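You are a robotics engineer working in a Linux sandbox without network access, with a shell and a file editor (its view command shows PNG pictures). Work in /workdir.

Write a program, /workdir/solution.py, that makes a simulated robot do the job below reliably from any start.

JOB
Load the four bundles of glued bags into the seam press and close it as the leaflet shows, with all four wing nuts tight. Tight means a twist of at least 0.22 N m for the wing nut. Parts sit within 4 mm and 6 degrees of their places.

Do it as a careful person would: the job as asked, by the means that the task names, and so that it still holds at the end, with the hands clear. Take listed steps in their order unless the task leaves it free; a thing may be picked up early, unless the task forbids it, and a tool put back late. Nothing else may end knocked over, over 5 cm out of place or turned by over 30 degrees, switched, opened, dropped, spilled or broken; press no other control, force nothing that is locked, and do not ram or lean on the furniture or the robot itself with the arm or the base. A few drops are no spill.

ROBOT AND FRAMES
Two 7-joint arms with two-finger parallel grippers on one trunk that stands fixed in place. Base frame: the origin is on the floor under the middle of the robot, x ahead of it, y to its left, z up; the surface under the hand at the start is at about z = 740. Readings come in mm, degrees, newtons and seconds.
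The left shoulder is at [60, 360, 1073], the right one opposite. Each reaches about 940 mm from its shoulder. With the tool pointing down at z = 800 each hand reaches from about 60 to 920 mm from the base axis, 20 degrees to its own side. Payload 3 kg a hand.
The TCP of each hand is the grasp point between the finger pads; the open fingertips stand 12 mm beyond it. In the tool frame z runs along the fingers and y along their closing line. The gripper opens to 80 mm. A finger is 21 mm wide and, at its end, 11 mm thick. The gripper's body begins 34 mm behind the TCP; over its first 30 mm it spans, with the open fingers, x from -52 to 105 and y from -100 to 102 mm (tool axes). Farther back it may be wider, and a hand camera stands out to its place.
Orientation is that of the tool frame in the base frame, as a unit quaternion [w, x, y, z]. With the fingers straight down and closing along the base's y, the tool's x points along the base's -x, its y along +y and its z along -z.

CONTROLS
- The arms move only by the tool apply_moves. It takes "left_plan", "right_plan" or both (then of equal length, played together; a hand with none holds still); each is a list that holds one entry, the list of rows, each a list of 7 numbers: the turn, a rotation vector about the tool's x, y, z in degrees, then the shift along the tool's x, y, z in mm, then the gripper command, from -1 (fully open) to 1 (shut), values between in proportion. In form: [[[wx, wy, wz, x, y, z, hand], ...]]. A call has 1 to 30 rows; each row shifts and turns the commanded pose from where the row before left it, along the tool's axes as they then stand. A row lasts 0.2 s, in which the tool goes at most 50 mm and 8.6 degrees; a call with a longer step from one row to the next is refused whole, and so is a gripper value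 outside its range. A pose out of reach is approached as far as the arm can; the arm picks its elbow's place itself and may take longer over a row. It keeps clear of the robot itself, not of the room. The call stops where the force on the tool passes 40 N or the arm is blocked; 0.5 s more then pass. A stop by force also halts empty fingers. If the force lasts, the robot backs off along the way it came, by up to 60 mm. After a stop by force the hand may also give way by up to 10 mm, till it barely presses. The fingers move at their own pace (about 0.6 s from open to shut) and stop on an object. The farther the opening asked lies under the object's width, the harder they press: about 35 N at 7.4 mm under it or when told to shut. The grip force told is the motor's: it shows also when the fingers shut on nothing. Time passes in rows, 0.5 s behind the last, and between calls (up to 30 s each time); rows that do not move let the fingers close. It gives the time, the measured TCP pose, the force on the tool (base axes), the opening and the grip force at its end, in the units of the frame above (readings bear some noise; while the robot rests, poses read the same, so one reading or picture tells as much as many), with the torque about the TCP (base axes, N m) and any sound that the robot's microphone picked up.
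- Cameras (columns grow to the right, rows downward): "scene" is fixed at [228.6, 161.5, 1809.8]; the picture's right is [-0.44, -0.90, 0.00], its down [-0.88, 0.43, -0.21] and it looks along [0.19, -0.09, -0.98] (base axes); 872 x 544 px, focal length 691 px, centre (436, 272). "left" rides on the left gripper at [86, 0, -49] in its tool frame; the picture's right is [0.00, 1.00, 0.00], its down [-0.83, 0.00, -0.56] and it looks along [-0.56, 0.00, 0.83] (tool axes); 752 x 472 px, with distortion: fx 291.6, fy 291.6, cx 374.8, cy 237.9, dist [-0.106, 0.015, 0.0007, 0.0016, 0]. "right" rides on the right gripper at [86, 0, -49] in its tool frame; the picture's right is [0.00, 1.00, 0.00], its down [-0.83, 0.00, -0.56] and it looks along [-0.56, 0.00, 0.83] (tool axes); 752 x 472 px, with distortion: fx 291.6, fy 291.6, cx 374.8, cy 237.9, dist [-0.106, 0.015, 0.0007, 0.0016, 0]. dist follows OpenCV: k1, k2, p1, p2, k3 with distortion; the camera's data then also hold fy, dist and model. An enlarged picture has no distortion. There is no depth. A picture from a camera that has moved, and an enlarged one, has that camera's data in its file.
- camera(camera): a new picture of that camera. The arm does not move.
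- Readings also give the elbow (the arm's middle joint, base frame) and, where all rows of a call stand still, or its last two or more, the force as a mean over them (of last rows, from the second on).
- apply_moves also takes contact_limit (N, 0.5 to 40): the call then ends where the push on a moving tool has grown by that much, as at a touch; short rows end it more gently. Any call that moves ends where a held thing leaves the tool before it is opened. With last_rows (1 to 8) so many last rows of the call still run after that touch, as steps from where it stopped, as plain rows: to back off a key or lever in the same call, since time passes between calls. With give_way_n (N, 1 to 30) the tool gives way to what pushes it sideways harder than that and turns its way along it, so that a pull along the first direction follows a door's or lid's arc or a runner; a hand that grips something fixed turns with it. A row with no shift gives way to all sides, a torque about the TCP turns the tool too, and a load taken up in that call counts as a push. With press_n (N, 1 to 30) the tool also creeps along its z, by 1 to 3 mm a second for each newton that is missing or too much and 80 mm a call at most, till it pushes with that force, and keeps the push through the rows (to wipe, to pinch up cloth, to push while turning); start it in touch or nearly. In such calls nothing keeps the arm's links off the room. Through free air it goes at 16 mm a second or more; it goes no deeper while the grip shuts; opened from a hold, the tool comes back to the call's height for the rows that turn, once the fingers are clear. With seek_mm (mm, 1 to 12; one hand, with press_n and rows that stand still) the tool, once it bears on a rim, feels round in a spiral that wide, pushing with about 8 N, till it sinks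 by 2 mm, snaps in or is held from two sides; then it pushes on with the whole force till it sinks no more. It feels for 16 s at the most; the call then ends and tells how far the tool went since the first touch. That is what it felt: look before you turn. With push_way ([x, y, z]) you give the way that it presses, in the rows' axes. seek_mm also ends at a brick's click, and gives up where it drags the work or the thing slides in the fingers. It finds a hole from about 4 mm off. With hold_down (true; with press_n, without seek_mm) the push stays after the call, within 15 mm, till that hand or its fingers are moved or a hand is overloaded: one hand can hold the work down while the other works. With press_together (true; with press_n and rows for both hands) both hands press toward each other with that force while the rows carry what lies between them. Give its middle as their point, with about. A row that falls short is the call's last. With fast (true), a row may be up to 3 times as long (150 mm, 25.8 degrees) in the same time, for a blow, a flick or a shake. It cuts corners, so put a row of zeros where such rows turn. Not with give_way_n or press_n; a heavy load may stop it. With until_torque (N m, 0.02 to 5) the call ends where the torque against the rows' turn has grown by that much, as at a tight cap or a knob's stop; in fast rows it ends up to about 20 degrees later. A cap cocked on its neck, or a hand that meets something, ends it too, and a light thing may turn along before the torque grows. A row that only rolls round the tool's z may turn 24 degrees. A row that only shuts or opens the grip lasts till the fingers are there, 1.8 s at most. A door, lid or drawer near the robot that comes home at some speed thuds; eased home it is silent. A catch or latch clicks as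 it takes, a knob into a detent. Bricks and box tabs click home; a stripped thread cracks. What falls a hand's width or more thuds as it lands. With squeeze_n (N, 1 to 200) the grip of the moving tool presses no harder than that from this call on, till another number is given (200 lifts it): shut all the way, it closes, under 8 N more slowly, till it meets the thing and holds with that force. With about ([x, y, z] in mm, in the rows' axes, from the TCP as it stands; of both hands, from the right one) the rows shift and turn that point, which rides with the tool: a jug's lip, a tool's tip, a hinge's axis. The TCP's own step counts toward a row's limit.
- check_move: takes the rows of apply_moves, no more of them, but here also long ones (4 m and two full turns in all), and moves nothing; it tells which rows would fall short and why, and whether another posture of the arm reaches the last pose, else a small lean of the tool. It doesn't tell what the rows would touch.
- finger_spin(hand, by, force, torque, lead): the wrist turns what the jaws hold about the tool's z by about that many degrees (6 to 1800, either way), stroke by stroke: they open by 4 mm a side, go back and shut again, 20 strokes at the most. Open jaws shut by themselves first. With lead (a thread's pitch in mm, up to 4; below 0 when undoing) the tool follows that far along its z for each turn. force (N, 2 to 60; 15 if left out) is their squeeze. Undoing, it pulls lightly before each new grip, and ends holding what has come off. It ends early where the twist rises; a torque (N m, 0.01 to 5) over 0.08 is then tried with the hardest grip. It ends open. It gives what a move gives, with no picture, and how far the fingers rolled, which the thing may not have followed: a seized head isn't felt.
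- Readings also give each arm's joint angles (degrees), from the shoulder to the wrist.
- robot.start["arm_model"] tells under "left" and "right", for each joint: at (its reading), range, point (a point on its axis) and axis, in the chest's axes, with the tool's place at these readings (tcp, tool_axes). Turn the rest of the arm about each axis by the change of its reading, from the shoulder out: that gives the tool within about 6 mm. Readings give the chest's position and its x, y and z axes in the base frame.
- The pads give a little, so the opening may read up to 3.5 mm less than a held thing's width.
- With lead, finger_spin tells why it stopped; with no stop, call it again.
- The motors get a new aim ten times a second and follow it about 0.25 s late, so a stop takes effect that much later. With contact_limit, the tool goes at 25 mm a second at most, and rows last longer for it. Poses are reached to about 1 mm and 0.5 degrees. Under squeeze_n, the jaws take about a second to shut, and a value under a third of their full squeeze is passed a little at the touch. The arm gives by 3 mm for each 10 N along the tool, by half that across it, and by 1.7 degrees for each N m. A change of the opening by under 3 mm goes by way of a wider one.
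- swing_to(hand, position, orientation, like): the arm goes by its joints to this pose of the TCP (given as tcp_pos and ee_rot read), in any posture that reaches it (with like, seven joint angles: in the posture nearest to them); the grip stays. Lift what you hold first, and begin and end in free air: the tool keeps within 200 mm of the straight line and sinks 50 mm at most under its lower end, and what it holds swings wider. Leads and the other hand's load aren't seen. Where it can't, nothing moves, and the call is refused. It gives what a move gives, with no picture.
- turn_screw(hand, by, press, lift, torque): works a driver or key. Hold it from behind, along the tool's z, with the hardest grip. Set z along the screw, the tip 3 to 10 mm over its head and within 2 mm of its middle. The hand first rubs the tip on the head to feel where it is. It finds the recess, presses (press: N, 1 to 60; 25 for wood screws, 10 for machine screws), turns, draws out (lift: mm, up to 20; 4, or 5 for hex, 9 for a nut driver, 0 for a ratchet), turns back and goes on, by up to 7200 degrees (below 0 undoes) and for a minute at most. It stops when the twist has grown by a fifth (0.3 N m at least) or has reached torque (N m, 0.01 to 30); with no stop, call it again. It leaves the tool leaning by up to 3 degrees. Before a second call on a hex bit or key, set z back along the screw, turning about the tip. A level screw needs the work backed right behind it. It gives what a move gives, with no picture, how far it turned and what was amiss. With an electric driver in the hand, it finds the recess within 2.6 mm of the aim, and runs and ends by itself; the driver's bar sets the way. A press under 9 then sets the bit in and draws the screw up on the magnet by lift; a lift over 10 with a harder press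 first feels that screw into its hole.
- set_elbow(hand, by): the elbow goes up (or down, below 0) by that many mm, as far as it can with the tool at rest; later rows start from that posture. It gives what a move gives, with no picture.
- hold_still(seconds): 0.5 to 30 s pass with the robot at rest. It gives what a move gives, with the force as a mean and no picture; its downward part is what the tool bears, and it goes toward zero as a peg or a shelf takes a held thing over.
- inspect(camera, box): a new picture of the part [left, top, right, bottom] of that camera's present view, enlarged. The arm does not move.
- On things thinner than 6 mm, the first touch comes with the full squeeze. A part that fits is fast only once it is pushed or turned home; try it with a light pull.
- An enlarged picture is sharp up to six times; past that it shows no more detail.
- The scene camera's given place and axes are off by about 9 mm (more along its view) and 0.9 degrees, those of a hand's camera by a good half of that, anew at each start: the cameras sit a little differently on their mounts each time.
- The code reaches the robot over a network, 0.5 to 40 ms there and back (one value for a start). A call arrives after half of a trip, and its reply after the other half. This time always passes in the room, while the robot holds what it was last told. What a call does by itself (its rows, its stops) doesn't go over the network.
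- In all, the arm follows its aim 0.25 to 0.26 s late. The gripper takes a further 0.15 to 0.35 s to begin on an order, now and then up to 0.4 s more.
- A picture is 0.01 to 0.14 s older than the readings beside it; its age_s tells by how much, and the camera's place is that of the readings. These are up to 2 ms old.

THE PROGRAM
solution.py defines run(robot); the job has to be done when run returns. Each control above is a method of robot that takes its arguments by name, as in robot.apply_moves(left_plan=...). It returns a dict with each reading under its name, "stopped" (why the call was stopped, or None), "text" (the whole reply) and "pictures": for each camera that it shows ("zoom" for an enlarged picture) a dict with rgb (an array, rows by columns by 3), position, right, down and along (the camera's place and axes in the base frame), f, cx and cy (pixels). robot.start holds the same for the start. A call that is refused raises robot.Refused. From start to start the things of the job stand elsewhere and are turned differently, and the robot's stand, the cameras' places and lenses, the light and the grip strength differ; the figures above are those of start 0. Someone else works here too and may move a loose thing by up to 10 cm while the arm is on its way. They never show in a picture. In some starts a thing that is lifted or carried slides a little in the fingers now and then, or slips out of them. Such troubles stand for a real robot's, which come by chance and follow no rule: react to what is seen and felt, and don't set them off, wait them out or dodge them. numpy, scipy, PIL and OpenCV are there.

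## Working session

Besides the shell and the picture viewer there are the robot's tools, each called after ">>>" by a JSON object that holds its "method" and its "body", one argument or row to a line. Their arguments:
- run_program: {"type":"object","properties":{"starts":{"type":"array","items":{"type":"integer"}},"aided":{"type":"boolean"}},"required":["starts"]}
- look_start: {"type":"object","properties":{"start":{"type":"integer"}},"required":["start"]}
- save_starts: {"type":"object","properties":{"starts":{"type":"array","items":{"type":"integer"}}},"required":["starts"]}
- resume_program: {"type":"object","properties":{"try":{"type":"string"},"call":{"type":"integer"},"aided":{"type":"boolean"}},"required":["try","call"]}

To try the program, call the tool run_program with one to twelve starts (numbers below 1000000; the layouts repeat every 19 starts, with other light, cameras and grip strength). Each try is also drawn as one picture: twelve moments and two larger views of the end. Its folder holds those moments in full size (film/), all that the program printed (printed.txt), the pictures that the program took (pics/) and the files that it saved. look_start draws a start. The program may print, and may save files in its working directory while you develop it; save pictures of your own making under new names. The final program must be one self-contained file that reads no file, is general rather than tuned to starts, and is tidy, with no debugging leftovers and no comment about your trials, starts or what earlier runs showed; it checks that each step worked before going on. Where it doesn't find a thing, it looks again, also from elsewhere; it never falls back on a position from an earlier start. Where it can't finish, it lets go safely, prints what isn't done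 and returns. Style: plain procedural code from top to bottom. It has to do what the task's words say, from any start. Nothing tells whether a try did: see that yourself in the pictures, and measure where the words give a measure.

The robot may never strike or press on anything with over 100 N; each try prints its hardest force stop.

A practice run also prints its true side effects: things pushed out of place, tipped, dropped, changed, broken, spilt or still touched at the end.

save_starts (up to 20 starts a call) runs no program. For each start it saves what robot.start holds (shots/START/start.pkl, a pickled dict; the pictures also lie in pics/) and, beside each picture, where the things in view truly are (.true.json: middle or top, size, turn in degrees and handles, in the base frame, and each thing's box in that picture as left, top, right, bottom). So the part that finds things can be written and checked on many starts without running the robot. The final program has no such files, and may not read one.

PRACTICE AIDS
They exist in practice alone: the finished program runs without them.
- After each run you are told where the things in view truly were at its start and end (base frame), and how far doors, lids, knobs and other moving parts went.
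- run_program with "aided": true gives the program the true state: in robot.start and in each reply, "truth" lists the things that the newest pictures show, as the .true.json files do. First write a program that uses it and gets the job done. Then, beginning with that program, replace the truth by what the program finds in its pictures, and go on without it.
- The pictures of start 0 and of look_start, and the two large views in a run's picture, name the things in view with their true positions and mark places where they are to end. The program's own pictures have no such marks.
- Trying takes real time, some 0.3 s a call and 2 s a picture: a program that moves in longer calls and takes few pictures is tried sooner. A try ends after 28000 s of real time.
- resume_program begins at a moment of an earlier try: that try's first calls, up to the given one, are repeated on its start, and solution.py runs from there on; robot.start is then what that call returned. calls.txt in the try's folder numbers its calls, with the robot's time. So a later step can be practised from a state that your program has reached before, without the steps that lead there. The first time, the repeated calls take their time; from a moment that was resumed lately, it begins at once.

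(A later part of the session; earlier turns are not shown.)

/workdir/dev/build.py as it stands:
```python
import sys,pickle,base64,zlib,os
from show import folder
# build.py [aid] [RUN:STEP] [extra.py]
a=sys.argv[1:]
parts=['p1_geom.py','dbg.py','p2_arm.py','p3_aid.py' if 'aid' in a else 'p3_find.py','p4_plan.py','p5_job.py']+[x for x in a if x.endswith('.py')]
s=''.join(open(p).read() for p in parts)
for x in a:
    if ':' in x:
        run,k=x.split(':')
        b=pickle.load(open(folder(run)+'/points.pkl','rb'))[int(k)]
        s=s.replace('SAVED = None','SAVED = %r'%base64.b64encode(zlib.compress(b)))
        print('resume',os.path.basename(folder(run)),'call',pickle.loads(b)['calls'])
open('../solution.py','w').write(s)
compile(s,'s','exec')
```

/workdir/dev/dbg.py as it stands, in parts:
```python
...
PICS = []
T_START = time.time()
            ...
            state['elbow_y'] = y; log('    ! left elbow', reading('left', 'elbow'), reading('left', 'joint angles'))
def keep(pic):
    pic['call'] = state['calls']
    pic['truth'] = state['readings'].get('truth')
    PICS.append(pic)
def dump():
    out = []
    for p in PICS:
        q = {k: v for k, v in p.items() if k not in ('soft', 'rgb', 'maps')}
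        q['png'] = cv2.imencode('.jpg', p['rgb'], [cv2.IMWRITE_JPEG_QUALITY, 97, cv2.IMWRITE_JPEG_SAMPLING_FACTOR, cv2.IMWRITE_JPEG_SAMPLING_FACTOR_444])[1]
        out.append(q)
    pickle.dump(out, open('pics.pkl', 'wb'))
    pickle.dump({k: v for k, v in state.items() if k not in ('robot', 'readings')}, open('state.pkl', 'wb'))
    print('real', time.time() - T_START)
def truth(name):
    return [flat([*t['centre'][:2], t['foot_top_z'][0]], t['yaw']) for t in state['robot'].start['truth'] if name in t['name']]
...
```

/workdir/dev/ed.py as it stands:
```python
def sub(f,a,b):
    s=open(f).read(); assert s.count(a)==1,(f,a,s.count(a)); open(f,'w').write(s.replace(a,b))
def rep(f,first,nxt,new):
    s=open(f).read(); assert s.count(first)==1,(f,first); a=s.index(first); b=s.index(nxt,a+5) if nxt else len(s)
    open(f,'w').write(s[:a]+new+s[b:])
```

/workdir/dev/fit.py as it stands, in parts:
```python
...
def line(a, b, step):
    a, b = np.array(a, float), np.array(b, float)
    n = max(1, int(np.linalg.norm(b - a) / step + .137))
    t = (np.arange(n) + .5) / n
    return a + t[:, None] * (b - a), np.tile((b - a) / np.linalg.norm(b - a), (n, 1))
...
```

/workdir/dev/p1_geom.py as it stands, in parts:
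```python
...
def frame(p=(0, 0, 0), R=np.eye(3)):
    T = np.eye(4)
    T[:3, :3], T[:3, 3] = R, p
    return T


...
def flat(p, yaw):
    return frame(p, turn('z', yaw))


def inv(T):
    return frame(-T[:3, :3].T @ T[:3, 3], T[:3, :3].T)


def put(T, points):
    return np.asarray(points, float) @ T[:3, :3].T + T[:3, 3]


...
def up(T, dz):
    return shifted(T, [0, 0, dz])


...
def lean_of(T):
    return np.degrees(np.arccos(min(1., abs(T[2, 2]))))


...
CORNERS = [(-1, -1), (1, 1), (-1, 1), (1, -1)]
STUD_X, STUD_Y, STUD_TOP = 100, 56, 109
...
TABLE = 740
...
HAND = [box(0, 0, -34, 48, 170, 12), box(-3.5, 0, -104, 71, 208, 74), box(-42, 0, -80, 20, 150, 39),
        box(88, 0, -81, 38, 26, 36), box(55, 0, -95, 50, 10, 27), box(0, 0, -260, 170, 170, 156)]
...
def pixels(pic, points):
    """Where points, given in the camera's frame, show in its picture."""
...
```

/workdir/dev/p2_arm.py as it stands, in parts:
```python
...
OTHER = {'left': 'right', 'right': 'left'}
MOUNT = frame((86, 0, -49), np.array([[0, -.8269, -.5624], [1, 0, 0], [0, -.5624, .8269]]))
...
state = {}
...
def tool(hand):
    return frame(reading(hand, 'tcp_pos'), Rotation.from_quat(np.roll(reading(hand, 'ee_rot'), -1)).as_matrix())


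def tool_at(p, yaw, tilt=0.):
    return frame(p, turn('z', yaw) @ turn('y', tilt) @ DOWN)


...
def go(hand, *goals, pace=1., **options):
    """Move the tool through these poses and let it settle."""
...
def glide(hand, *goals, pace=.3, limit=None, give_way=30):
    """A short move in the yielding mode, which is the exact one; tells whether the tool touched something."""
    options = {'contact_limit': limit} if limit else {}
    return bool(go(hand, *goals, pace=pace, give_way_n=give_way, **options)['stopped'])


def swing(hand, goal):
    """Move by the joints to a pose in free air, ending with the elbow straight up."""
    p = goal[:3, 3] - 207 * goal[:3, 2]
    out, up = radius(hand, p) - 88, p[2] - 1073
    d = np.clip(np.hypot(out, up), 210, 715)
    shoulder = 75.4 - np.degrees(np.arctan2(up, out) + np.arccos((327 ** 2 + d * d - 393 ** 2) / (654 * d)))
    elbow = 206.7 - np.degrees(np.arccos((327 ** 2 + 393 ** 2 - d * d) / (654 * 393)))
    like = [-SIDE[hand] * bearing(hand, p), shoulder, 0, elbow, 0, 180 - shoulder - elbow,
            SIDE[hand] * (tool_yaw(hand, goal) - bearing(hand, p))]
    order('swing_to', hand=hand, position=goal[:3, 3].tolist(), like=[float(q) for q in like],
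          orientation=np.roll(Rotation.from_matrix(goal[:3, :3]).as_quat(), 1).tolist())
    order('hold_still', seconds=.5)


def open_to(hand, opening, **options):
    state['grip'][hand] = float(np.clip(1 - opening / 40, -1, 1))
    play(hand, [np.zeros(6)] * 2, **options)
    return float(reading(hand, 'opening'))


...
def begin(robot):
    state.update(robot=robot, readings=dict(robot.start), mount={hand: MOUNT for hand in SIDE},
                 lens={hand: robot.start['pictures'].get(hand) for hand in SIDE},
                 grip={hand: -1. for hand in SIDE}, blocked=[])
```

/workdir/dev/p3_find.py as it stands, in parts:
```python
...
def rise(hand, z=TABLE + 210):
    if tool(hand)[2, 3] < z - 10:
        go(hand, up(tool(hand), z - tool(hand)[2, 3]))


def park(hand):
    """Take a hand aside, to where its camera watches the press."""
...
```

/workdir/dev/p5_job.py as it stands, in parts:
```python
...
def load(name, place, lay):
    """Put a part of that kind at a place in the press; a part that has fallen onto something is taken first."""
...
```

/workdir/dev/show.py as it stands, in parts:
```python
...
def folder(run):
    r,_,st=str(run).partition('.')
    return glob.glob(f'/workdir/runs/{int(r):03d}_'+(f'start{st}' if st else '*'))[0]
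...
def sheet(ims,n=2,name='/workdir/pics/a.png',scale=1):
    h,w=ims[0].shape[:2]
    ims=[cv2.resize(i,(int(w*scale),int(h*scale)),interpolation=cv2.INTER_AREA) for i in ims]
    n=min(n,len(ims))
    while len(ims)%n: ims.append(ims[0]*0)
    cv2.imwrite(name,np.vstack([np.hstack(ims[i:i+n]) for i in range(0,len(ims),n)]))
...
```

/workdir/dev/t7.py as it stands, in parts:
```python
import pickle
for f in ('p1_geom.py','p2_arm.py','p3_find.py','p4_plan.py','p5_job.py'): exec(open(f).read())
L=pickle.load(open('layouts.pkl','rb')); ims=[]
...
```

```bash
cd /workdir/runs; head -60 034_start40/printed.txt | cut -c1-130
```

```text
[8 12s]     spot bed [0.95] [328.88  56.61 735.73] 0.32
[11 17s]     cal [ 0.46 -1.09  3.88 -0.04 -0.45 -0.14] 0.95
[12 19s]     ! left elbow [  -5.4  439.  1383.5] [ 52.4 -33.3   1.6 158.3   1.   54.9  32.9]
[14 20s]     cal [-0.48 -2.66  3.8  -0.2  -0.26  0.04] 0.94
[17 23s]     cal [-5.4  -2.57  3.89 -0.25  0.07  0.05] 0.93
[20 27s]     cal [-7.7   2.28  3.22 -0.07  0.35  0.19] 0.93
[23 31s]     cal [-3.28 -2.24  1.85 -0.3  -0.21 -0.07] 0.94
[23 31s] mount left [ -0.81  -1.41  -1.97   0.02  -0.49   0.2  327.71  53.27 739.58  90.09]
[28 42s]     cal [ 2.01  5.26 -4.35  0.02 -0.1   0.08] 0.97
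[31 45s]     cal [ 2.4   2.28 -6.93 -0.06 -0.21  0.14] 0.91
[34 48s]     cal [-0.81  0.2  -7.12 -0.02  0.01  0.03] 0.95
[37 52s]     cal [-2.36 -0.55 -5.57  0.04  0.08  0.09] 0.94
[40 56s]     cal [-1.66  3.05 -5.26  0.18 -0.17  0.05] 0.97
[40 56s] mount right [ -0.62   5.24  -3.97   0.05  -0.14   0.04 327.22  54.54 739.4   90.05]
[46 66s]     press left [-0.43 -0.11  0.28  0.14  0.06  0.09] 0.86
[49 66s]     spot leaflet [0.85] [ 194.15 -217.5   740.47] 62.1
[50 66s]     spot top board [0.92] [518.45 373.2  740.72] 0.56
[51 66s]     spot middle board [0.98] [331.35 326.65 738.87] 0.25
[52 66s]     spot clamp bar [0.99] [451.22  39.25 739.86] 0.13
[53 66s]     spot clamp bar [0.99] [560.9   23.68 739.07] 0.08
[54 66s]     spot bundle [0.4] [232.   312.38 740.91] 0.16
[55 66s]     spot bundle [0.43] [231.2  251.35 739.36] 0.11
[56 66s]     spot bundle [0.38] [682.24 117.55 738.25] 0.14
[57 66s]     spot bundle [0.52] [709.47 107.28 738.58] 0.24
[58 66s]     spot bundle [0.41] [815.34  72.24 739.6 ] 0.3
[59 66s]     spot wing nut [0.9, 0.28] [ 581.75 -163.75  740.4 ] 0.36
[60 66s]     spot wing nut [0.89, 0.18] [502.07  87.74 740.15] 0.54
[61 66s]     spot wing nut [0.26, 0.22] [386.73 436.6  744.58] 0.36
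[62 66s]     spot wing nut [0.2, 0.18] [291.38 445.86 744.18] 0.33
[63 66s]     spot wing nut [0.22, 0.22] [310.89 444.2  744.19] 0.39
[64 66s]     spot wing nut [0.04, 0.06] [265.69 353.53 744.54] 0.24
[65 66s]     spot wing nut [0.73, 0.25] [464.78 189.92 739.93] 0.64
[66 66s]     spot washer [0.97, 0.12] [607.2  132.63 739.48] 0.24
[67 66s]     spot washer [0.13, 0.09] [ 329.59  -86.12 1011.11] 0.36
[68 66s]     spot washer [0.98, 0.11] [215.29 158.2  739.39] 0.07
[69 66s]     spot washer [0.24, 0.26] [570.32 265.35 752.27] 0.1
[70 66s]     spot washer [0.35, 0.17] [188.46 461.49 739.71] 0.12
[71 66s]     spot washer [0.22, 0.13] [188.83  48.27 739.88] 0.04
[72 66s]     spot washer [0.36, 0.31] [406.03 174.83 761.61] 0.5
[73 66s]     spot washer [0.2, 0.23] [569.86 265.02 752.16] 0.07
[74 66s]     spot washer [0.32, 0.14] [451.65 268.36 752.07] 0.33
[75 66s]     spot washer [0.32, 0.21] [586.5  481.44 751.99] 0.2
[76 66s]     spot washer [0.29, 0.23] [456.95 484.52 752.25] 0.12
[77 66s]     spot washer [0.49, 0.35] [842.07  14.38 740.01] 0.06
[77 66s]   survey left {'bundle': 4, 'wing nut': 1, 'washer': 2} 0
[83 92s]     spot bundle [0.99] [ 590.81 -284.55  739.33] 0.16
[84 92s]     spot wing nut [0.56, 0.42] [688.25  75.45 739.9 ] 0.16
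[85 92s]     spot wing nut [0.35, 0.0] [ 177.02 -477.88  740.2 ] 0.16
[86 92s]     spot wing nut [0.33, 0.38] [ 869.91 -207.14  740.96] 0.69
[87 92s]     spot wing nut [0.5, 0.51] [681.72  72.22 740.38] 0.46
[88 92s]     spot wing nut [0.34, 0.25] [ 571.44 -357.29  757.68] 0.45
[89 92s]     spot wing nut [0.3, 0.27] [ 614.64 -320.84  756.68] 0.99
[90 92s]     spot washer [0.47, 0.41] [ 466.13 -520.5   740.24] 0.11
[91 92s]     spot washer [0.59, 0.38] [ 331.29 -125.63 1010.78] 0.1
[92 92s]     spot washer [0.33, 0.32] [ 491.79 -533.3   739.09] 0.25
[93 92s]     spot washer [0.53, 0.41] [860.76 -59.97 740.33] 0.46
[94 92s]     spot washer [0.88, 0.11] [605.37 126.31 747.86] 1.48
[95 92s]     spot washer [0.45, 0.4] [ 466.06 -520.32  740.01] 0.13
[96 92s]     spot washer [0.31, 0.33] [ 513.54 -532.3   740.08] 0.12
[97 92s]     spot washer [0.37, 0.25] [862.83 -82.74 738.43] 0.38
```

```bash
cd /workdir/runs; sed -n 28,135p 034_start41/printed.txt | grep -v "spot\|survey" | cut -c1-150; ls 034_start41/pics | sed -n 100,150p | tr '\n' ' '
```

```text
[73 86s] STEP 0
[73 86s] FETCH clamp bar left [501.11  38.04 738.08] rel [-12.    0.   14.5] -13.31 0.0 open 27.03 cost 8.48
[79 99s]     press left [-2.54 -1.11 -0.4   0.11 -0.    0.06] 0.9
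[79 99s]     fit left clamp bar [-1.93 -0.11 -0.02  0.   -0.01  0.08] 0.97
[79 99s]     fit left clamp bar [-2.15 -0.67 -0.31  0.    0.01  0.15] 0.96
[79 99s]   gap 2.55
[80 104s]     * apply_moves ['stopped in row 17 (left hand): touch']
[80 104s]   blocked [ 0.49  2.46 48.92 -0.42 -0.22  0.17] [ 0.7   0.2   0.    0.03  0.   -0.01]
The clamp bar could not be reached: the hand touched something; looking again.
[87 112s]     press left [0.36 2.74 1.09 0.11 0.15 0.03] 0.9
[95 120s] FETCH clamp bar left [500.93  35.66 737.73] rel [ 0.    0.   16.42] -14.08 12.0 open 29.22 cost 6.66
[101 133s]     press left [-1.11 -2.07 -0.06 -0.05  0.    0.03] 0.88
[101 133s]     fit left clamp bar [-1.05  0.37 -0.02  0.   -0.   -0.02] 0.93
[101 133s]     fit left clamp bar [-1.05  0.26  0.13  0.    0.02  0.01] 1.0
[101 133s]   gap 2.89
[103 138s]     fit left clamp bar [ 0.49 -0.78  0.92  0.    0.02  0.08] 0.99
[104 140s]     * apply_moves ['stopped in row 8 (left hand): touch']
[104 140s]   blocked [ 1.2   1.27 17.9  -0.08 -0.6   0.58] [ 0.5  -0.6   0.5   0.05  0.02  0.06]
The clamp bar could not be reached: the hand touched something; looking again.
[111 149s]     press left [ 2.5   1.96 -0.56  0.09  0.06 -0.1 ] 0.9
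[124 158s] FETCH clamp bar left [500.84  35.85 738.55] rel [24.   -0.   20.23] -16.32 24.0 open 29.08 cost 8.56
[130 171s]     press left [-1.09 -2.66 -0.55  0.22 -0.09  0.23] 0.93
[130 171s]     fit left clamp bar [ 0.18 -0.49 -0.06  0.    0.    0.15] 1.0
[130 171s]     fit left clamp bar [ 0.29 -0.48 -0.63  0.   -0.    0.21] 1.0
[130 171s]   gap 4.56
[132 176s]     fit left clamp bar [-0.72  0.26  0.55  0.    0.05 -0.17] 1.0
[133 179s]     * apply_moves ['stopped in row 9 (left hand): touch']
[133 179s]   blocked [ 0.48 -0.53 17.64 -0.35 -0.18  0.1 ] [-0.5  -0.2  -0.3   0.01 -0.03 -0.01]
The clamp bar could not be reached: the hand touched something; looking again.
[140 187s]     press left [ 4.69 -1.24  1.56  0.16  0.18  2.97] 0.92
[149 195s] FETCH clamp bar left [499.75  35.39 738.42] rel [12.   -0.   18.92] -15.14 12.0 open 28.81 cost 8.73
[155 208s]     press left [-0.88 -0.99 -0.5   0.06  0.06  0.15] 0.92
[155 208s]     fit left clamp bar [-0.34 -0.77  0.06 -0.   -0.    0.11] 0.96
[155 208s]     fit left clamp bar [-0.14 -0.56 -0.03  0.    0.02  0.19] 1.0
[155 208s]   gap 4.42
[157 214s]     fit left clamp bar [ 0.25 -0.14 -0.02  0.    0.   -0.03] 0.98
[158 216s]     * apply_moves ['stopped in row 5 (left hand): touch']
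[158 216s]   blocked [ 0.73  0.55 23.21 -0.76 -0.48  0.11] [ 0.1  -0.1   0.    0.03  0.01  0.04]
The clamp bar could not be reached: the hand touched something; looking again.
[165 224s]     press left [ 2.59 -1.41 -1.04  0.02  0.13  0.9 ] 0.91
[174 231s] FETCH clamp bar left [501.91  36.16 738.23] rel [33.   -0.   17.73] -17.29 24.0 open 28.04 cost 9.11
[180 244s]     press left [0.09 0.95 0.99 0.13 0.01 0.01] 0.88
[180 244s]     fit left clamp bar [-0.27  1.63  0.04 -0.   -0.    0.18] 1.0
[180 244s]     fit left clamp bar [-0.56  1.83  0.32 -0.    0.02  0.16] 1.0
[180 244s]   gap 3.67
[182 249s]     fit left clamp bar [-0.41 -0.48 -0.09  0.    0.    0.12] 0.91
[183 251s]     * apply_moves ['stopped in row 8 (left hand): touch']
[183 251s]   blocked [-0.8   0.4  16.82 -0.37 -0.84  0.29] [ 0.7   0.3  -0.2   0.05 -0.01  0.01]
The clamp bar could not be reached: the hand touched something; looking again.
[190 260s]     press left [ 1.58 -2.16 -0.1   0.12  0.16  1.31] 0.93
[199 267s] FETCH clamp bar left [501.69  37.23 738.63] rel [33.   -0.   22.73] -17.33 24.0 open 29.41 cost 10.44
[205 280s]     press left [ 1.02 -0.3  -0.41 -0.07  0.02 -0.13] 0.9
[205 280s]     fit left clamp bar [-0.61  1.23 -0.14  0.    0.    0.02] 1.0
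[205 280s]     fit left clamp bar [-0.9   0.85 -0.56 -0.    0.01  0.02] 1.0
[205 280s]   gap 5.47
[207 286s]     fit left clamp bar [-0.65  1.58 -0.05 -0.    0.    0.08] 0.94
[208 288s]     * apply_moves ['stopped in row 10 (left hand): touch']
[208 288s]   blocked [ 0.1  -1.36 12.35 -1.13 -0.81  0.6 ] [ 0.4  -0.3   0.    0.02  0.02 -0.01]
The clamp bar could not be reached: the hand touched something; looking again.
[215 296s]     press left [-0.47  0.54  0.67  0.06  0.19  0.58] 0.9
[224 304s] FETCH clamp bar left [502.02  35.41 738.18] rel [-24.     0.    21.42] -12.01 12.0 open 27.07 cost 12.14
[230 318s]     press left [-0.58 -0.33  0.23  0.09  0.05  0.09] 0.91
[230 318s]     fit left clamp bar [-0.57  0.92 -0.05 -0.   -0.01  0.04] 0.94
[230 318s]     fit left clamp bar [-0.92  1.15  0.08 -0.    0.05  0.04] 1.0
[230 318s]   gap 2.55
[232 323s]     fit left clamp bar [ 0.02  0.86  0.4  -0.   -0.    0.01] 0.89
[234 328s]   opening 23.5 [ 0.1   1.2   2.6  -0.07  0.01  0.06]
[236 331s]     in hand [ 0.11 -0.47  1.32  1.05 -0.2  -0.01] 0.91
[238 339s]     * apply_moves ['stopped in row 8 (left hand): touch']
[239 340s]     * apply_moves ['stopped in row 3 (left hand): touch']
107_zoom.png 111_right.json 111_right.png 112_zoom.json 112_zoom.png 113_zoom.json 113_zoom.png 120_left.json 120_left.png 123_left.json 123_left.png 131_left.json 131_left.png 132_zoom.json 132_zoom.png 133_zoom.json 133_zoom.png 134_zoom.json 134_zoom.png 135_zoom.json 135_zoom.png 136_zoom.json 136_zoom.png 137_zoom.json 137_zoom.png 138_zoom.json 138_zoom.png 139_zoom.json 139_zoom.png 140_zoom.json 140_zoom.png 144_right.json 144_right.png 145_zoom.json 145_zoom.png 146_zoom.json 146_zoom.png 153_left.json 153_left.png 156_left.json 156_left.png 164_left.json 164_left.png 165_zoom.json 165_zoom.png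 166_zoom.json 166_zoom.png 167_zoom.json 167_zoom.png 168_zoom.json 168_zoom.png 
```

```bash
cd /workdir/runs; sed -n 185,245p 034_start42/printed.txt | grep -v "spot\|survey" | cut -c1-150; ls 034_start42/film
```

```text
[314 516s]   left 5.66
[319 522s]     fit right clamp bar [ 0.78  0.95  0.5  -0.06 -0.35  0.11] 1.0
[319 522s] STEP 7
[319 522s] FETCH clamp bar right [522.47  83.34 739.03] rel [60.   0.  14.5] -5.67 0.0 open 27.55 cost 9.91
[324 528s]     press right [-0.46  1.12  0.08 -0.    0.02 -0.01] 0.7
[324 528s]     fit right clamp bar [ 2.93 -0.12  0.17 -0.    0.    0.08] 0.99
[324 528s]   gap 6.39
[326 534s]     fit right clamp bar [ 1.3   0.41  0.64 -0.   -0.01  0.01] 0.95
[327 536s]     * apply_moves ['stopped in row 9 (right hand): touch']
[327 536s]   blocked [ 0.14 -0.75 14.26  0.23 -0.57 -0.27] [ 0.8  -0.6  -0.6  -0.05  0.08 -0.05]
The clamp bar could not be reached: the hand touched something; looking again.
[336 574s]     press left [-1.69  0.21  0.47 -0.2  -0.04  0.02] 0.89
[343 581s] FETCH clamp bar right [522.21  85.17 739.92] rel [60.   0.  19.5] -5.71 0.0 open 30.95 cost 8.57
[349 592s]     press right [-1.15  0.5   0.49 -0.01 -0.06 -0.39] 0.68
[349 592s]     fit right clamp bar [-0.79 -0.22 -0.85  0.    0.02 -0.01] 1.0
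[349 592s]   gap 6.17
[351 597s]     fit right clamp bar [ 1.39  0.44  1.59 -0.   -0.02 -0.08] 0.94
[352 600s]     * apply_moves ['stopped in row 11 (right hand): touch']
[352 600s]   blocked [ 0.4   1.04  9.25  0.49 -0.01 -0.25] [ 0.5   0.2   0.6  -0.05  0.09 -0.02]
The clamp bar could not be reached: the hand touched something; looking again.
[361 613s]     press left [ 0.16  0.36  1.5  -0.2  -0.02 -0.14] 0.86
[370 620s] FETCH clamp bar right [522.25  84.54 740.74] rel [60.   0.  14.5] -5.69 0.0 open 30.39 cost 13.64
[376 631s]     press right [-2.3   0.99 -0.51  0.04  0.02 -0.23] 0.52
[376 631s]     fit right clamp bar [-1.65  0.62 -0.89 -0.    0.01  0.14] 1.0
[376 631s]   gap 4.58
[378 636s]     fit right clamp bar [ 2.83 -0.98  1.11  0.   -0.03  0.05] 0.96
[379 639s]     * apply_moves ['stopped in row 10 (right hand): touch']
[379 639s]   blocked [ 1.45 -0.69  9.55  0.79 -0.67 -0.58] [ 0.4   0.3   0.3   0.01 -0.04  0.02]
The clamp bar could not be reached: the hand touched something; looking again.
[388 652s]     press left [ 0.49 -0.34 -0.05 -0.15 -0.04 -0.14] 0.84
[396 659s] FETCH clamp bar right [523.09  84.63 740.89] rel [60.   0.  19.5] -5.58 0.0 open 30.11 cost 17.45
[402 669s]     press right [-0.87  1.43 -0.24  0.01  0.02  0.03] 0.63
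[402 669s]     fit right clamp bar [ 0.39  1.49 -0.54 -0.    0.01 -0.1 ] 0.99
[402 669s]   gap 6.62
[404 675s]     fit right clamp bar [ 0.72 -0.08 -0.14 -0.    0.    0.01] 0.97
[405 677s]     * apply_moves ['stopped in row 8 (right hand): touch']
[405 677s]   blocked [ 0.32 -0.48  9.99  0.72 -0.26  0.19] [-0.4   0.8  -0.6  -0.04  0.03 -0.01]
The clamp bar could not be reached: the hand touched something; looking again.
[414 690s]     press left [-1.12 -1.32  0.16 -0.12  0.03  0.14] 0.77
[423 697s] FETCH clamp bar left [522.53  84.   740.32] rel [60.   -0.   17.73] -23.41 24.0 open 30.76 cost 7.45
[429 710s]     press left [ 1.43  0.92 -2.23 -0.1   0.13  0.14] 0.91
[429 710s]     fit left clamp bar [ 1.1   0.45 -0.96 -0.   -0.01 -0.25] 0.98
[429 710s]   gap 6.27
[431 716s]     fit left clamp bar [-0.43  0.6   0.63 -0.    0.01  0.2 ] 0.98
[433 721s]   opening 23.1 [-0.5  -0.1   0.9   0.01  0.02 -0.01]
[435 723s]     in hand [-0.05 -0.03  0.63  0.    0.41  0.01] 0.85
[437 730s]     * apply_moves ['stopped in row 8 (left hand): touch']
[438 732s]     * apply_moves ['stopped in row 4 (left hand): touch']
00_0s.png
01_40s.png
02_88s.png
03_133s.png
04_192s.png
05_299s.png
06_413s.png
07_646s.png
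08_770s.png
09_906s.png
10_1119s.png
11_1290s.png
```

```bash
cd /workdir/dev; export OMP_NUM_THREADS=1; cat > t9.py <<'E'
import pickle,json,glob
for f in ('p1_geom.py','p2_arm.py','p3_find.py','p4_plan.py','p5_job.py'): exec(open(f).read())
np.set_printoptions(precision=1,suppress=True,linewidth=160)
def toolat(run,call,hand):
    fs=sorted(glob.glob(f'/workdir/runs/{run}/pics/{call:03d}_{hand}.json')+glob.glob(f'/workdir/runs/{run}/pics/{call-1:03d}_{hand}.json'))
    j=json.load(open(fs[-1]))
    return frame(j['position'],np.array([j['right'],j['down'],j['along']]).T)@inv(MOUNT)
ev=[('034_start41',79,'left',120-48.9,(380,-28,-88)),('034_start41',103,'left',26-17.9,(380,-28,-88)),('034_start41',132,'left',26-17.6,(380,-28,-88)),('034_start41',157,'left',26-23.2,(380.5,-22,-85.5)),('034_start41',182,'left',26-16.8,(380.5,-20,-85)),('034_start41',207,'left',26-12.3,(381,-17,-84.4)),
('034_start42',326,'right',26-14.3,(382,-10,-90)),('034_start42',351,'right',26-9.3,(382,-10,-90)),('034_start42',378,'right',26-9.6,(382,-10,-90))]
for run,call,hand,d,b in ev:
    T=toolat(run,call,hand)@frame((0,0,d))
    B=flat((b[0],b[1],740),b[2])
    st=put(inv(T)@B,[(100*a,56*c,109) for a,c in CORNERS]); 
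    print(run,call,T[:3,3],round(lean_of(T)),st[np.argmin(np.linalg.norm(st[:,:2],axis=1))])
    if run.endswith('42'):
        c=put(inv(T)@B,[(118*a,76*c,78) for a,c in CORNERS]); print('    board corner',c[np.argmin(np.linalg.norm(c[:,:2],axis=1))])
E
python t9.py; grep -n "HAND\b" old/*.py e*.py | head
```

```text
old/p1_geom.py:128:HAND = [box(0, 0, -34, 48, 170, 12), box(-5, 0, -104, 68, 208, 74), box(-42, 0, -80, 20, 150, 39),
old/p4_plan.py:32:    for _, lo, hi in HAND:
old/p5_job.py:15:    more = [(HAND + finger_shape(reading(hand, 'opening')), tool(hand)) for hand in hands]
old/p5_job_033.py:24:    return [(HAND + finger_shape(reading(hand, 'opening')), tool(hand))]Traceback (most recent call last):
  File "/workdir/dev/t9.py", line 11, in <module>
    T=toolat(run,call,hand)@frame((0,0,d))
      ~~~~~~^^^^^^^^^^^^^^^
  File "/workdir/dev/t9.py", line 6, in toolat
    j=json.load(open(fs[-1]))
                     ~~^^^^
IndexError: list index out of range
```

```bash
cd /workdir/runs/034_start41; ls pics | grep json | tr '\n' ' ' | cut -c1-1500; echo; sed -n 76,82p calls.txt; cat pics/120_left.json
```

```text
000_left.json 000_right.json 000_scene.json 006_left.json 007_zoom.json 011_zoom.json 014_zoom.json 018_zoom.json 021_zoom.json 025_zoom.json 032_zoom.json 035_zoom.json 039_zoom.json 042_zoom.json 046_zoom.json 052_left.json 053_zoom.json 054_zoom.json 056_zoom.json 057_zoom.json 059_zoom.json 060_zoom.json 061_zoom.json 062_zoom.json 063_zoom.json 064_zoom.json 065_zoom.json 066_zoom.json 067_zoom.json 069_zoom.json 070_zoom.json 071_zoom.json 072_zoom.json 073_zoom.json 074_zoom.json 075_zoom.json 076_zoom.json 080_right.json 081_zoom.json 082_zoom.json 083_zoom.json 084_zoom.json 085_zoom.json 086_zoom.json 094_left.json 103_left.json 104_zoom.json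 105_zoom.json 106_zoom.json 107_zoom.json 111_right.json 112_zoom.json 113_zoom.json 120_left.json 123_left.json 131_left.json 132_zoom.json 133_zoom.json 134_zoom.json 135_zoom.json 136_zoom.json 137_zoom.json 138_zoom.json 139_zoom.json 140_zoom.json 144_right.json 145_zoom.json 146_zoom.json 153_left.json 156_left.json 164_left.json 165_zoom.json 166_zoom.json 167_zoom.json 168_zoom.json 169_zoom.json 172_right.json 173_zoom.json 174_zoom.json 181_left.json 184_left.json 191_left.json 192_zoom.json 193_zoom.json 194_zoom.json 195_zoom.json 196_zoom.json 200_right.json 201_zoom.json 202_zoom.json 209_left.json 211_left.json 219_left.json 220_zoom.json 221_zoom.json 222_zoom.json 223_zoom.json 224_zoom.json 228_right.json 229_zoom.json 230_zoom.json 237_left.json 239_left.json 247_left.json 248_zoom.json 249_zoom.json 250_zoom

76 96.6 s swing_to
77 97.6 s hold_still
78 99.4 s apply_moves
79 99.4 s camera
80 103.8 s apply_moves
81 105.5 s apply_moves
82 107.2 s apply_moves
{"position": [507.1, 85.4, 936.4], "right": [0.995, -0.0996, -0.0018], "down": [-0.0916, -0.9217, 0.3768], "along": [-0.0393, -0.3748, -0.9262], "f": 291.6, "cx": 374.8, "cy": 237.9, "fy": 291.6, "dist": [-0.106, 0.015, 0.0007, 0.0016, 0], "model": "radial", "age_s": 0.024}
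```

```bash
cd /workdir/dev; export OMP_NUM_THREADS=1; cat >> show.py <<'E'
def picfile(run,call):
    d=folder(run)
    calls=[int(l.split()[0]) for l in open(d+'/calls.txt') if l.split()[-1] in('camera','inspect')]
    fs=sorted((f for f in glob.glob(d+'/pics/*.json') if '/000_' not in f),key=lambda f:int(f.split('/')[-1].split('_')[0]))
    return fs[calls.index(call)][:-5]
E
python - <<'E'
from ed import *
sub('t9.py',"""    fs=sorted(glob.glob(f'/workdir/runs/{run}/pics/{call:03d}_{hand}.json')+glob.glob(f'/workdir/runs/{run}/pics/{call-1:03d}_{hand}.json'))
    j=json.load(open(fs[-1]))""","""    from show import picfile
    j=json.load(open(picfile('34.'+run[-2:],call)+'.json'))""")
E
python t9.py
```

```text
034_start41 79 [498.4  27.6 802.5] 0 [ 40.1 -69.9 -46.4]
034_start41 103 [501.1  30.1 772.3] 12 [ 52.6 -72.4 -67.2]
034_start41 132 [502.4  51.7 775. ] 24 [ 45.1 -72.2 -60.1]
034_start41 157 [502.1  44.  780.9] 12 [ 45.3 -77.2 -59. ]
034_start41 182 [502.9  61.2 770.5] 24 [ 47.  -77.7 -64.3]
034_start41 207 [502.9  64.8 772.4] 24 [ 45.7 -77.6 -63.6]
034_start42 326 [524.9 142.9 767.4] 0 [ 58.2  83.7 -81.4]
    board corner [ 39.   64.8 -50.4]
034_start42 351 [524.6 144.  768.4] 0 [ 59.2  83.6 -80.2]
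    board corner [ 40.   64.5 -49.3]
034_start42 378 [525.7 143.5 763.7] 1 [ 57.8  84.9 -85.3]
    board corner [ 38.9  65.8 -54.3]
```

```bash
cd /workdir/dev; export OMP_NUM_THREADS=1; cat > t10.py <<'E'
import pickle,json,glob
for f in ('p1_geom.py','p2_arm.py','p3_find.py','p4_plan.py','p5_job.py'): exec(open(f).read())
from show import *
ims=[]
for run in ('34.38','34.39','34.43'):
    P=load(run)
    for a,b in zip(P,P[1:]):
        if a['hand']!=b['hand'] and b['call']-a['call']==2 and a['tool'][2,3]<1000 and b['tool'][2,3]>1200:
            T=a['tool'].copy(); T[2,3]-=14
            im=b['rgb'][:,:,::-1].copy()
            for _,lo,hi in HAND[:5]:
                c=np.array(list(product(*zip(lo,hi))))
                uv=pixels(b,put(inv(b['camera'])@T,c)).astype(int)
                for i in range(8):
                    for j in (1,2,4):
                        if not i&j: cv2.line(im,tuple(uv[i].tolist()),tuple(uv[i|j].tolist()),(255,0,255),1)
            ims.append(im); print(run,b['call'],put(inv(T),b['camera'][:3,3]).round())
sheet(ims[:4],2)
E
python t10.py
```

```text
34.38 190 [-351. -216. -398.]
34.38 292 [-495.  188. -391.]
34.39 195 [-606.  186. -398.]
34.39 265 [-562.  177. -397.]
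34.43 187 [-405. -294. -408.]
34.43 293 [-423.  269. -388.]
```

View /workdir/pics/a.png

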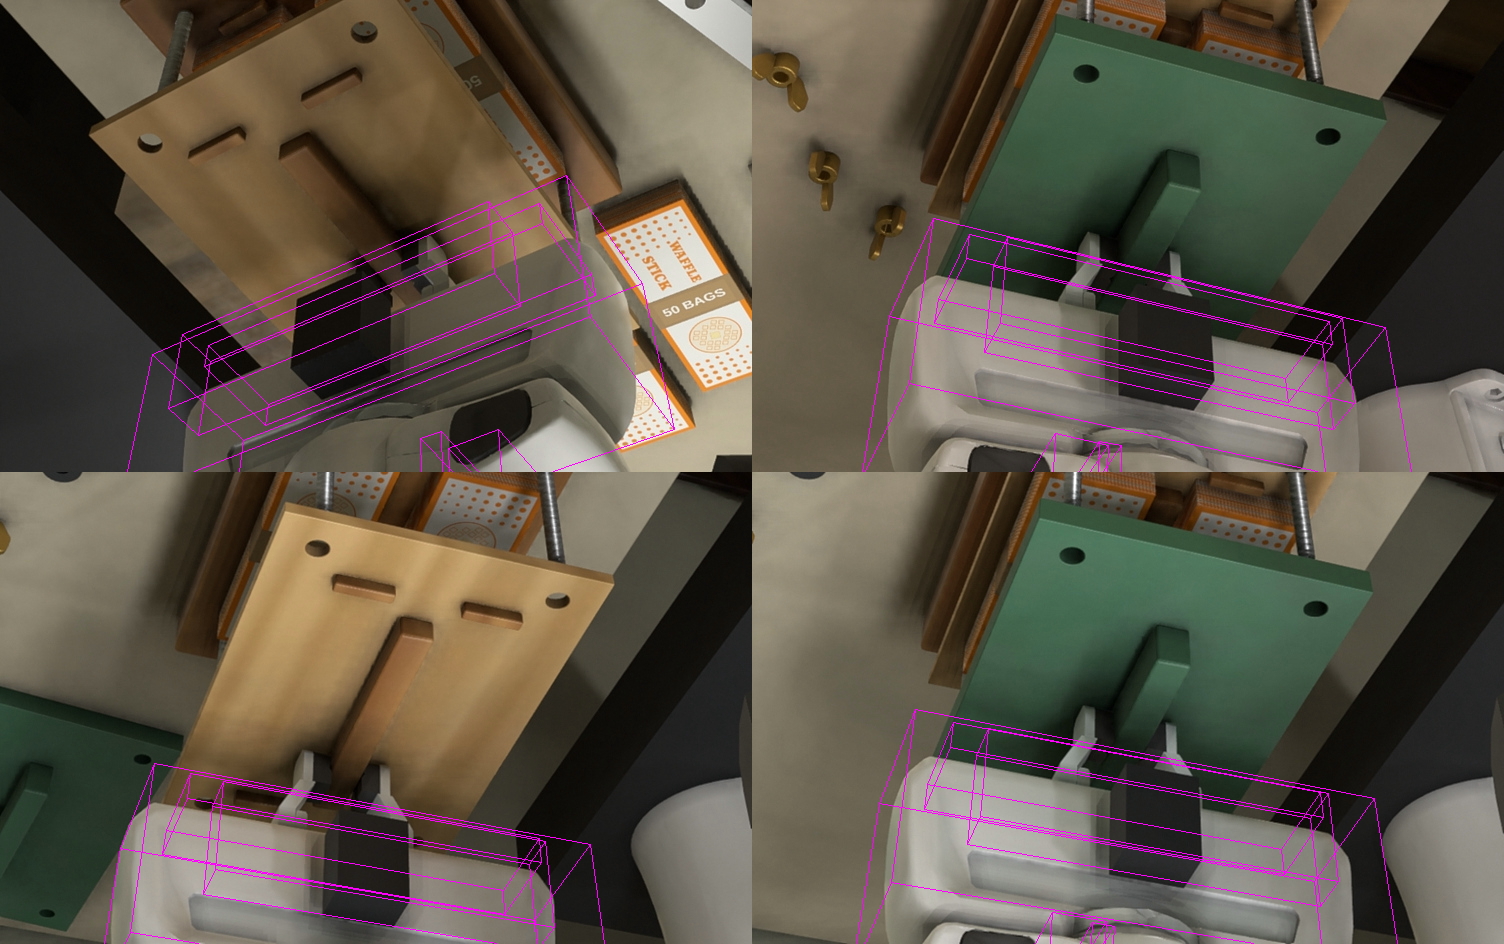

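```bash
cd /workdir/dev; export OMP_NUM_THREADS=1; python - <<'E'
from ed import *
rep('dbg.py','def keep(','def truth(','''def keep(pic):
    pic['call'] = state['calls']
    pic['marks'] = []
    q = {k: v for k, v in pic.items() if k not in ('soft', 'rgb', 'maps')}
    q['png'] = cv2.imencode('.jpg', pic['rgb'], [cv2.IMWRITE_JPEG_QUALITY, 97, cv2.IMWRITE_JPEG_SAMPLING_FACTOR, cv2.IMWRITE_JPEG_SAMPLING_FACTOR_444])[1]
    PICS.append(q)
def dump():
    import resource
    pickle.dump(PICS, open('pics.pkl', 'wb'))
    pickle.dump({k: v for k, v in state.items() if k not in ('robot', 'readings')}, open('state.pkl', 'wb'))
    print('real', round(time.time() - T_START), 'MB', resource.getrusage(0).ru_maxrss // 1000, 'cpu', round(time.process_time()))
''')
E
cat > x9.py <<'E'

def main():
    state.update(things=[], started=False)
    B = truth('press bed')[0]; B[2, 3] = TABLE
    hand = 'right'
    rise('left', TABLE + 330); rise('right', TABLE + 330)
    swing('left', tool_at((560, 420, 1230), -90))
    studs = put(B, [(STUD_X * a, STUD_Y * b, STUD_TOP) for a, b in CORNERS])
    s = studs[np.argmax(studs[:, 0] - studs[:, 1])]
    R = tool_at((0, 0, 0), -90 if XS[0] > 0 else 90)[:3, :3]
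    sy = 1 if (R @ [0, 1, 0])[0] < 0 else -1
    swing(hand, frame(s + [60, -60, 200], R))
    open_to(hand, 10)
    for y in YS:
        row = []
        for x in XS:
            T = frame(s - R @ [x, sy * y, -22], R)
            go(hand, up(tool(hand), max(0, T[2, 3] - tool(hand)[2, 3])), T)
            deep = 72 if abs(x) < 42 and y < 45 else 80
            hit = glide(hand, frame(s - R @ [x, sy * y, -deep], R), pace=.06, limit=2.5)
            q = put(inv(tool(hand)), s)
            row.append(f"{q[0]:.0f}:{q[2]:.0f}" + ('' if hit else '-'))
        print('y', sy * y, ' '.join(row), flush=True)
    go(hand, up(tool(hand), 100))
XS, YS = (24, 30, 36, 42, 48, 54, 62, 72, 85), (20, 35, 50, 70, 90, 102)
if len(__import__('sys').argv) < 0: pass
def run(robot):
    global XS
    begin(robot)
    if robot.start['right_tcp_pos'][0] != 689.0:
        XS = tuple(-x for x in XS[:-2])
    main()
E
python - <<'E'
import pickle,numpy as np
L=pickle.load(open('layouts.pkl','rb'))
for i in range(19):
    print(i,[ (n,T[:2,3].round().tolist()) for n,T in L[i] if n in('bed','leaflet')])
E
python build.py x9.py
```

```text
0 [('bed', [400.0, 74.0])]
1 [('bed', [396.0, 135.0])]
2 [('bed', [328.0, 54.0])]
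3 [('bed', [380.0, -28.0])]
4 [('bed', [383.0, -10.0])]
5 [('bed', [330.0, 4.0])]
6 [('bed', [386.0, -1.0])]
7 [('bed', [375.0, -56.0])]
8 [('bed', [397.0, -9.0])]
9 [('bed', [383.0, 12.0])]
10 [('bed', [393.0, -4.0]), ('bed', [393.0, -3.0])]
11 [('bed', [421.0, 129.0])]
12 [('bed', [446.0, 43.0])]
13 [('bed', [356.0, -50.0])]
14 [('bed', [383.0, 40.0])]
15 [('bed', [371.0, 55.0])]
16 [('bed', [375.0, 17.0])]
17 [('bed', [299.0, -2.0])]
18 [('bed', [371.0, -27.0])]
```

```bash
cd /workdir/dev; export OMP_NUM_THREADS=1; cat > x9.py <<'E'

def probe(hand, XS, YS):
    B = truth('press bed')[0]; B[2, 3] = TABLE
    park(OTHER[hand])
    studs = put(B, [(STUD_X * a, STUD_Y * b, STUD_TOP) for a, b in CORNERS])
    s = studs[np.argmax(studs[:, 0] - studs[:, 1])]
    R = tool_at((0, 0, 0), -90 if XS[0] > 0 else 90)[:3, :3]
    sy = 1 if (R @ [0, 1, 0])[0] < 0 else -1
    swing(hand, frame(s + [60, -60, 200], R))
    open_to(hand, 10)
    for y in YS:
        row = []
        for x in XS:
            T = frame(s - R @ [x, sy * y, -22], R)
            go(hand, up(tool(hand), max(0, T[2, 3] - tool(hand)[2, 3])), T)
            hit = glide(hand, frame(s - R @ [x, sy * y, -75], R), pace=.06, limit=2.5)
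            q = put(inv(tool(hand)), s)
            row.append(f"{q[0]:.0f}:{q[2]:.0f}" + ('' if hit else '-'))
        print('y', sy * y, ' '.join(row), flush=True)
    go(hand, up(tool(hand), 100))

def run(robot):
    global note_call
    note_call = lambda *a: None
    begin(robot)
    state.update(things=[], started=False)
    rise('left', TABLE + 330); rise('right', TABLE + 330)
    if robot.start['time'] == 0 and len(robot.start['truth']) and abs(truth('press bed')[0][0, 3] - 375) < 3:
        probe('left', (85, 72, 62, 54, 48, 42, 36, 30, 24), (102, 90, 70, 50, 35, 20))
    else:
        probe('right', (-62, -54, -48, -42, -36, -30, -24), (102, 90, 70, 50, 35, 20))
E
python build.py x9.py
```

```text
(no output)
```

>>> {"method": "run_program", "body": {
  "starts": [7,3],
  "aided": true
}}

```text
start 7: the program ran to its end; ended at 320 s after 114 calls; force stops 0; side effects: none; picture: runs/035_start7/film.png
truly, at the start (base frame, mm): press bed middle [375.0, -56.0, 794.0], turned 92.0 degrees; glued sleeve bundle middle [300.0, -286.0, 749.0], turned -91.0 degrees; glued sleeve bundle middle [403.0, -298.0, 749.0], turned -97.0 degrees; thin middle board middle [342.0, 316.0, 748.0], turned -91.0 degrees; glued sleeve bundle middle [493.0, -302.0, 749.0], turned -96.0 degrees; glued sleeve bundle middle [594.0, -291.0, 749.0], turned -93.0 degrees; green top board middle [561.0, 314.0, 756.0], turned -93.0 degrees; clamp bar middle [514.0, -67.0, 746.0], turned -7.0 degrees; clamp bar middle [569.0, -14.0, 746.0], turned 4.0 degrees; thick washer middle [629.0, -56.0, 744.0], turned -106.0 degrees; thick washer middle [581.0, -151.0, 744.0], turned -62.0 degrees; thick washer middle [651.0, -108.0, 744.0], turned -165.0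 degrees; wing nut middle [595.0, 124.0, 751.0], turned 57.0 degrees; wing nut middle [671.0, -244.0, 751.0], turned -63.0 degrees; wing nut middle [765.0, -261.0, 751.0], turned -16.0 degrees; wing nut middle [461.0, 132.0, 751.0], turned -1.0 degrees
truly, at the end (base frame, mm): press bed middle [375.0, -56.0, 794.0], turned 92.0 degrees; glued sleeve bundle middle [300.0, -286.0, 749.0], turned -91.0 degrees; glued sleeve bundle middle [403.0, -298.0, 749.0], turned -97.0 degrees; thin middle board middle [342.0, 316.0, 748.0], turned -91.0 degrees; glued sleeve bundle middle [493.0, -302.0, 749.0], turned -96.0 degrees; glued sleeve bundle middle [594.0, -291.0, 749.0], turned -93.0 degrees; green top board middle [561.0, 314.0, 756.0], turned -93.0 degrees; clamp bar middle [514.0, -67.0, 746.0], turned -7.0 degrees; clamp bar middle [569.0, -14.0, 746.0], turned 4.0 degrees; thick washer middle [629.0, -56.0, 744.0], turned -106.0 degrees; thick washer middle [581.0, -151.0, 744.0], turned -62.0 degrees; thick washer middle [263.0, -91.0, 744.0], turned 4.0 degrees; thick washer middle [651.0, -108.0, 744.0], turned -165.0 degrees; wing nut middle [595.0, 124.0, 751.0], turned 57.0 degrees; wing nut middle [671.0, -244.0, 751.0], turned -63.0 degrees; wing nut middle [765.0, -261.0, 751.0], turned -16.0 degrees
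y -102 86:-75- 73:-75- 62:-77- 54:-76- 49:-77- 44:-75- 34:-74- 31:-34 23:-34
y -90 86:-77- 72:-75- 61:-76- 54:-76- 48:-74- 42:-60 38:-53 29:-35 26:-35
y -70 86:-76- 72:-74- 61:-75- 54:-68 50:-56 43:-43 34:-35 29:-34 23:-30
y -50 85:-74- 73:-75- 60:-75- 55:-65 49:-50 42:-42 37:-37 29:-32 23:-29
y -35 85:-76- 73:-76- 62:-75- 54:-70 46:-53 43:-48 38:-42 29:-35 25:-32
y -20 84:-76- 71:-78- 62:-75- 55:-75- 48:-65 43:-57 37:-51 29:-35 24:-34

start 3: the program ran to its end; ended at 223 s after 92 calls; force stops 0; side effects: none; picture: runs/035_start3/film.png
truly, at the start (base frame, mm): press bed middle [380.0, -28.0, 794.0], turned -88.0 degrees; glued sleeve bundle middle [312.0, -281.0, 749.0], turned 100.0 degrees; glued sleeve bundle middle [409.0, -350.0, 749.0], turned 91.0 degrees; thin middle board middle [357.0, 266.0, 748.0], turned -95.0 degrees; glued sleeve bundle middle [502.0, -273.0, 749.0], turned -97.0 degrees; glued sleeve bundle middle [623.0, -283.0, 749.0], turned -92.0 degrees; green top board middle [540.0, 314.0, 756.0], turned -92.0 degrees; clamp bar middle [500.0, 36.0, 746.0], turned -5.0 degrees; clamp bar middle [562.0, -18.0, 746.0], turned 8.0 degrees; thick washer middle [266.0, -42.0, 744.0], turned 87.0 degrees; thick washer middle [677.0, 150.0, 744.0], turned 160.0 degrees; thick washer middle [660.0, 85.0, 744.0], turned 136.0 degrees; thick washer middle [614.0, -90.0, 744.0], turned 104.0 degrees; wing nut middle [576.0, 121.0, 751.0], turned -21.0 degrees; wing nut middle [515.0, 152.0, 751.0], turned -46.0 degrees; wing nut middle [585.0, -155.0, 751.0], turned 101.0 degrees
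truly, at the end (base frame, mm): press bed middle [380.0, -28.0, 794.0], turned -88.0 degrees; glued sleeve bundle middle [312.0, -281.0, 749.0], turned 100.0 degrees; glued sleeve bundle middle [409.0, -350.0, 749.0], turned 91.0 degrees; thin middle board middle [357.0, 266.0, 748.0], turned -95.0 degrees; glued sleeve bundle middle [502.0, -273.0, 749.0], turned -97.0 degrees; glued sleeve bundle middle [623.0, -283.0, 749.0], turned -92.0 degrees; green top board middle [540.0, 314.0, 756.0], turned -92.0 degrees; clamp bar middle [500.0, 36.0, 746.0], turned -5.0 degrees; clamp bar middle [562.0, -18.0, 746.0], turned 8.0 degrees; thick washer middle [266.0, -42.0, 744.0], turned 87.0 degrees; thick washer middle [677.0, 150.0, 744.0], turned 160.0 degrees; thick washer middle [660.0, 85.0, 744.0], turned 136.0 degrees; thick washer middle [614.0, -90.0, 744.0], turned 104.0 degrees; wing nut middle [576.0, 121.0, 751.0], turned -21.0 degrees; wing nut middle [515.0, 152.0, 751.0], turned -46.0 degrees; wing nut middle [585.0, -155.0, 751.0], turned 101.0 degrees
y 102 -62:-76- -54:-73- -47:-75- -45:-76- -34:-77- -31:-34 -23:-34
y 90 -61:-76- -55:-75- -49:-74- -42:-56 -34:-49 -30:-34 -24:-34
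y 70 -61:-76- -55:-63 -48:-49 -43:-42 -34:-34 -30:-33 -24:-30
y 50 -60:-73- -52:-54 -49:-46 -41:-39 -37:-35 -29:-31 -25:-30
y 35 -61:-75- -53:-63 -46:-49 -44:-45 -37:-39 -31:-34 -23:-31
y 20 -62:-75- -53:-72 -48:-60 -42:-54 -36:-47 -30:-34 -24:-35
```

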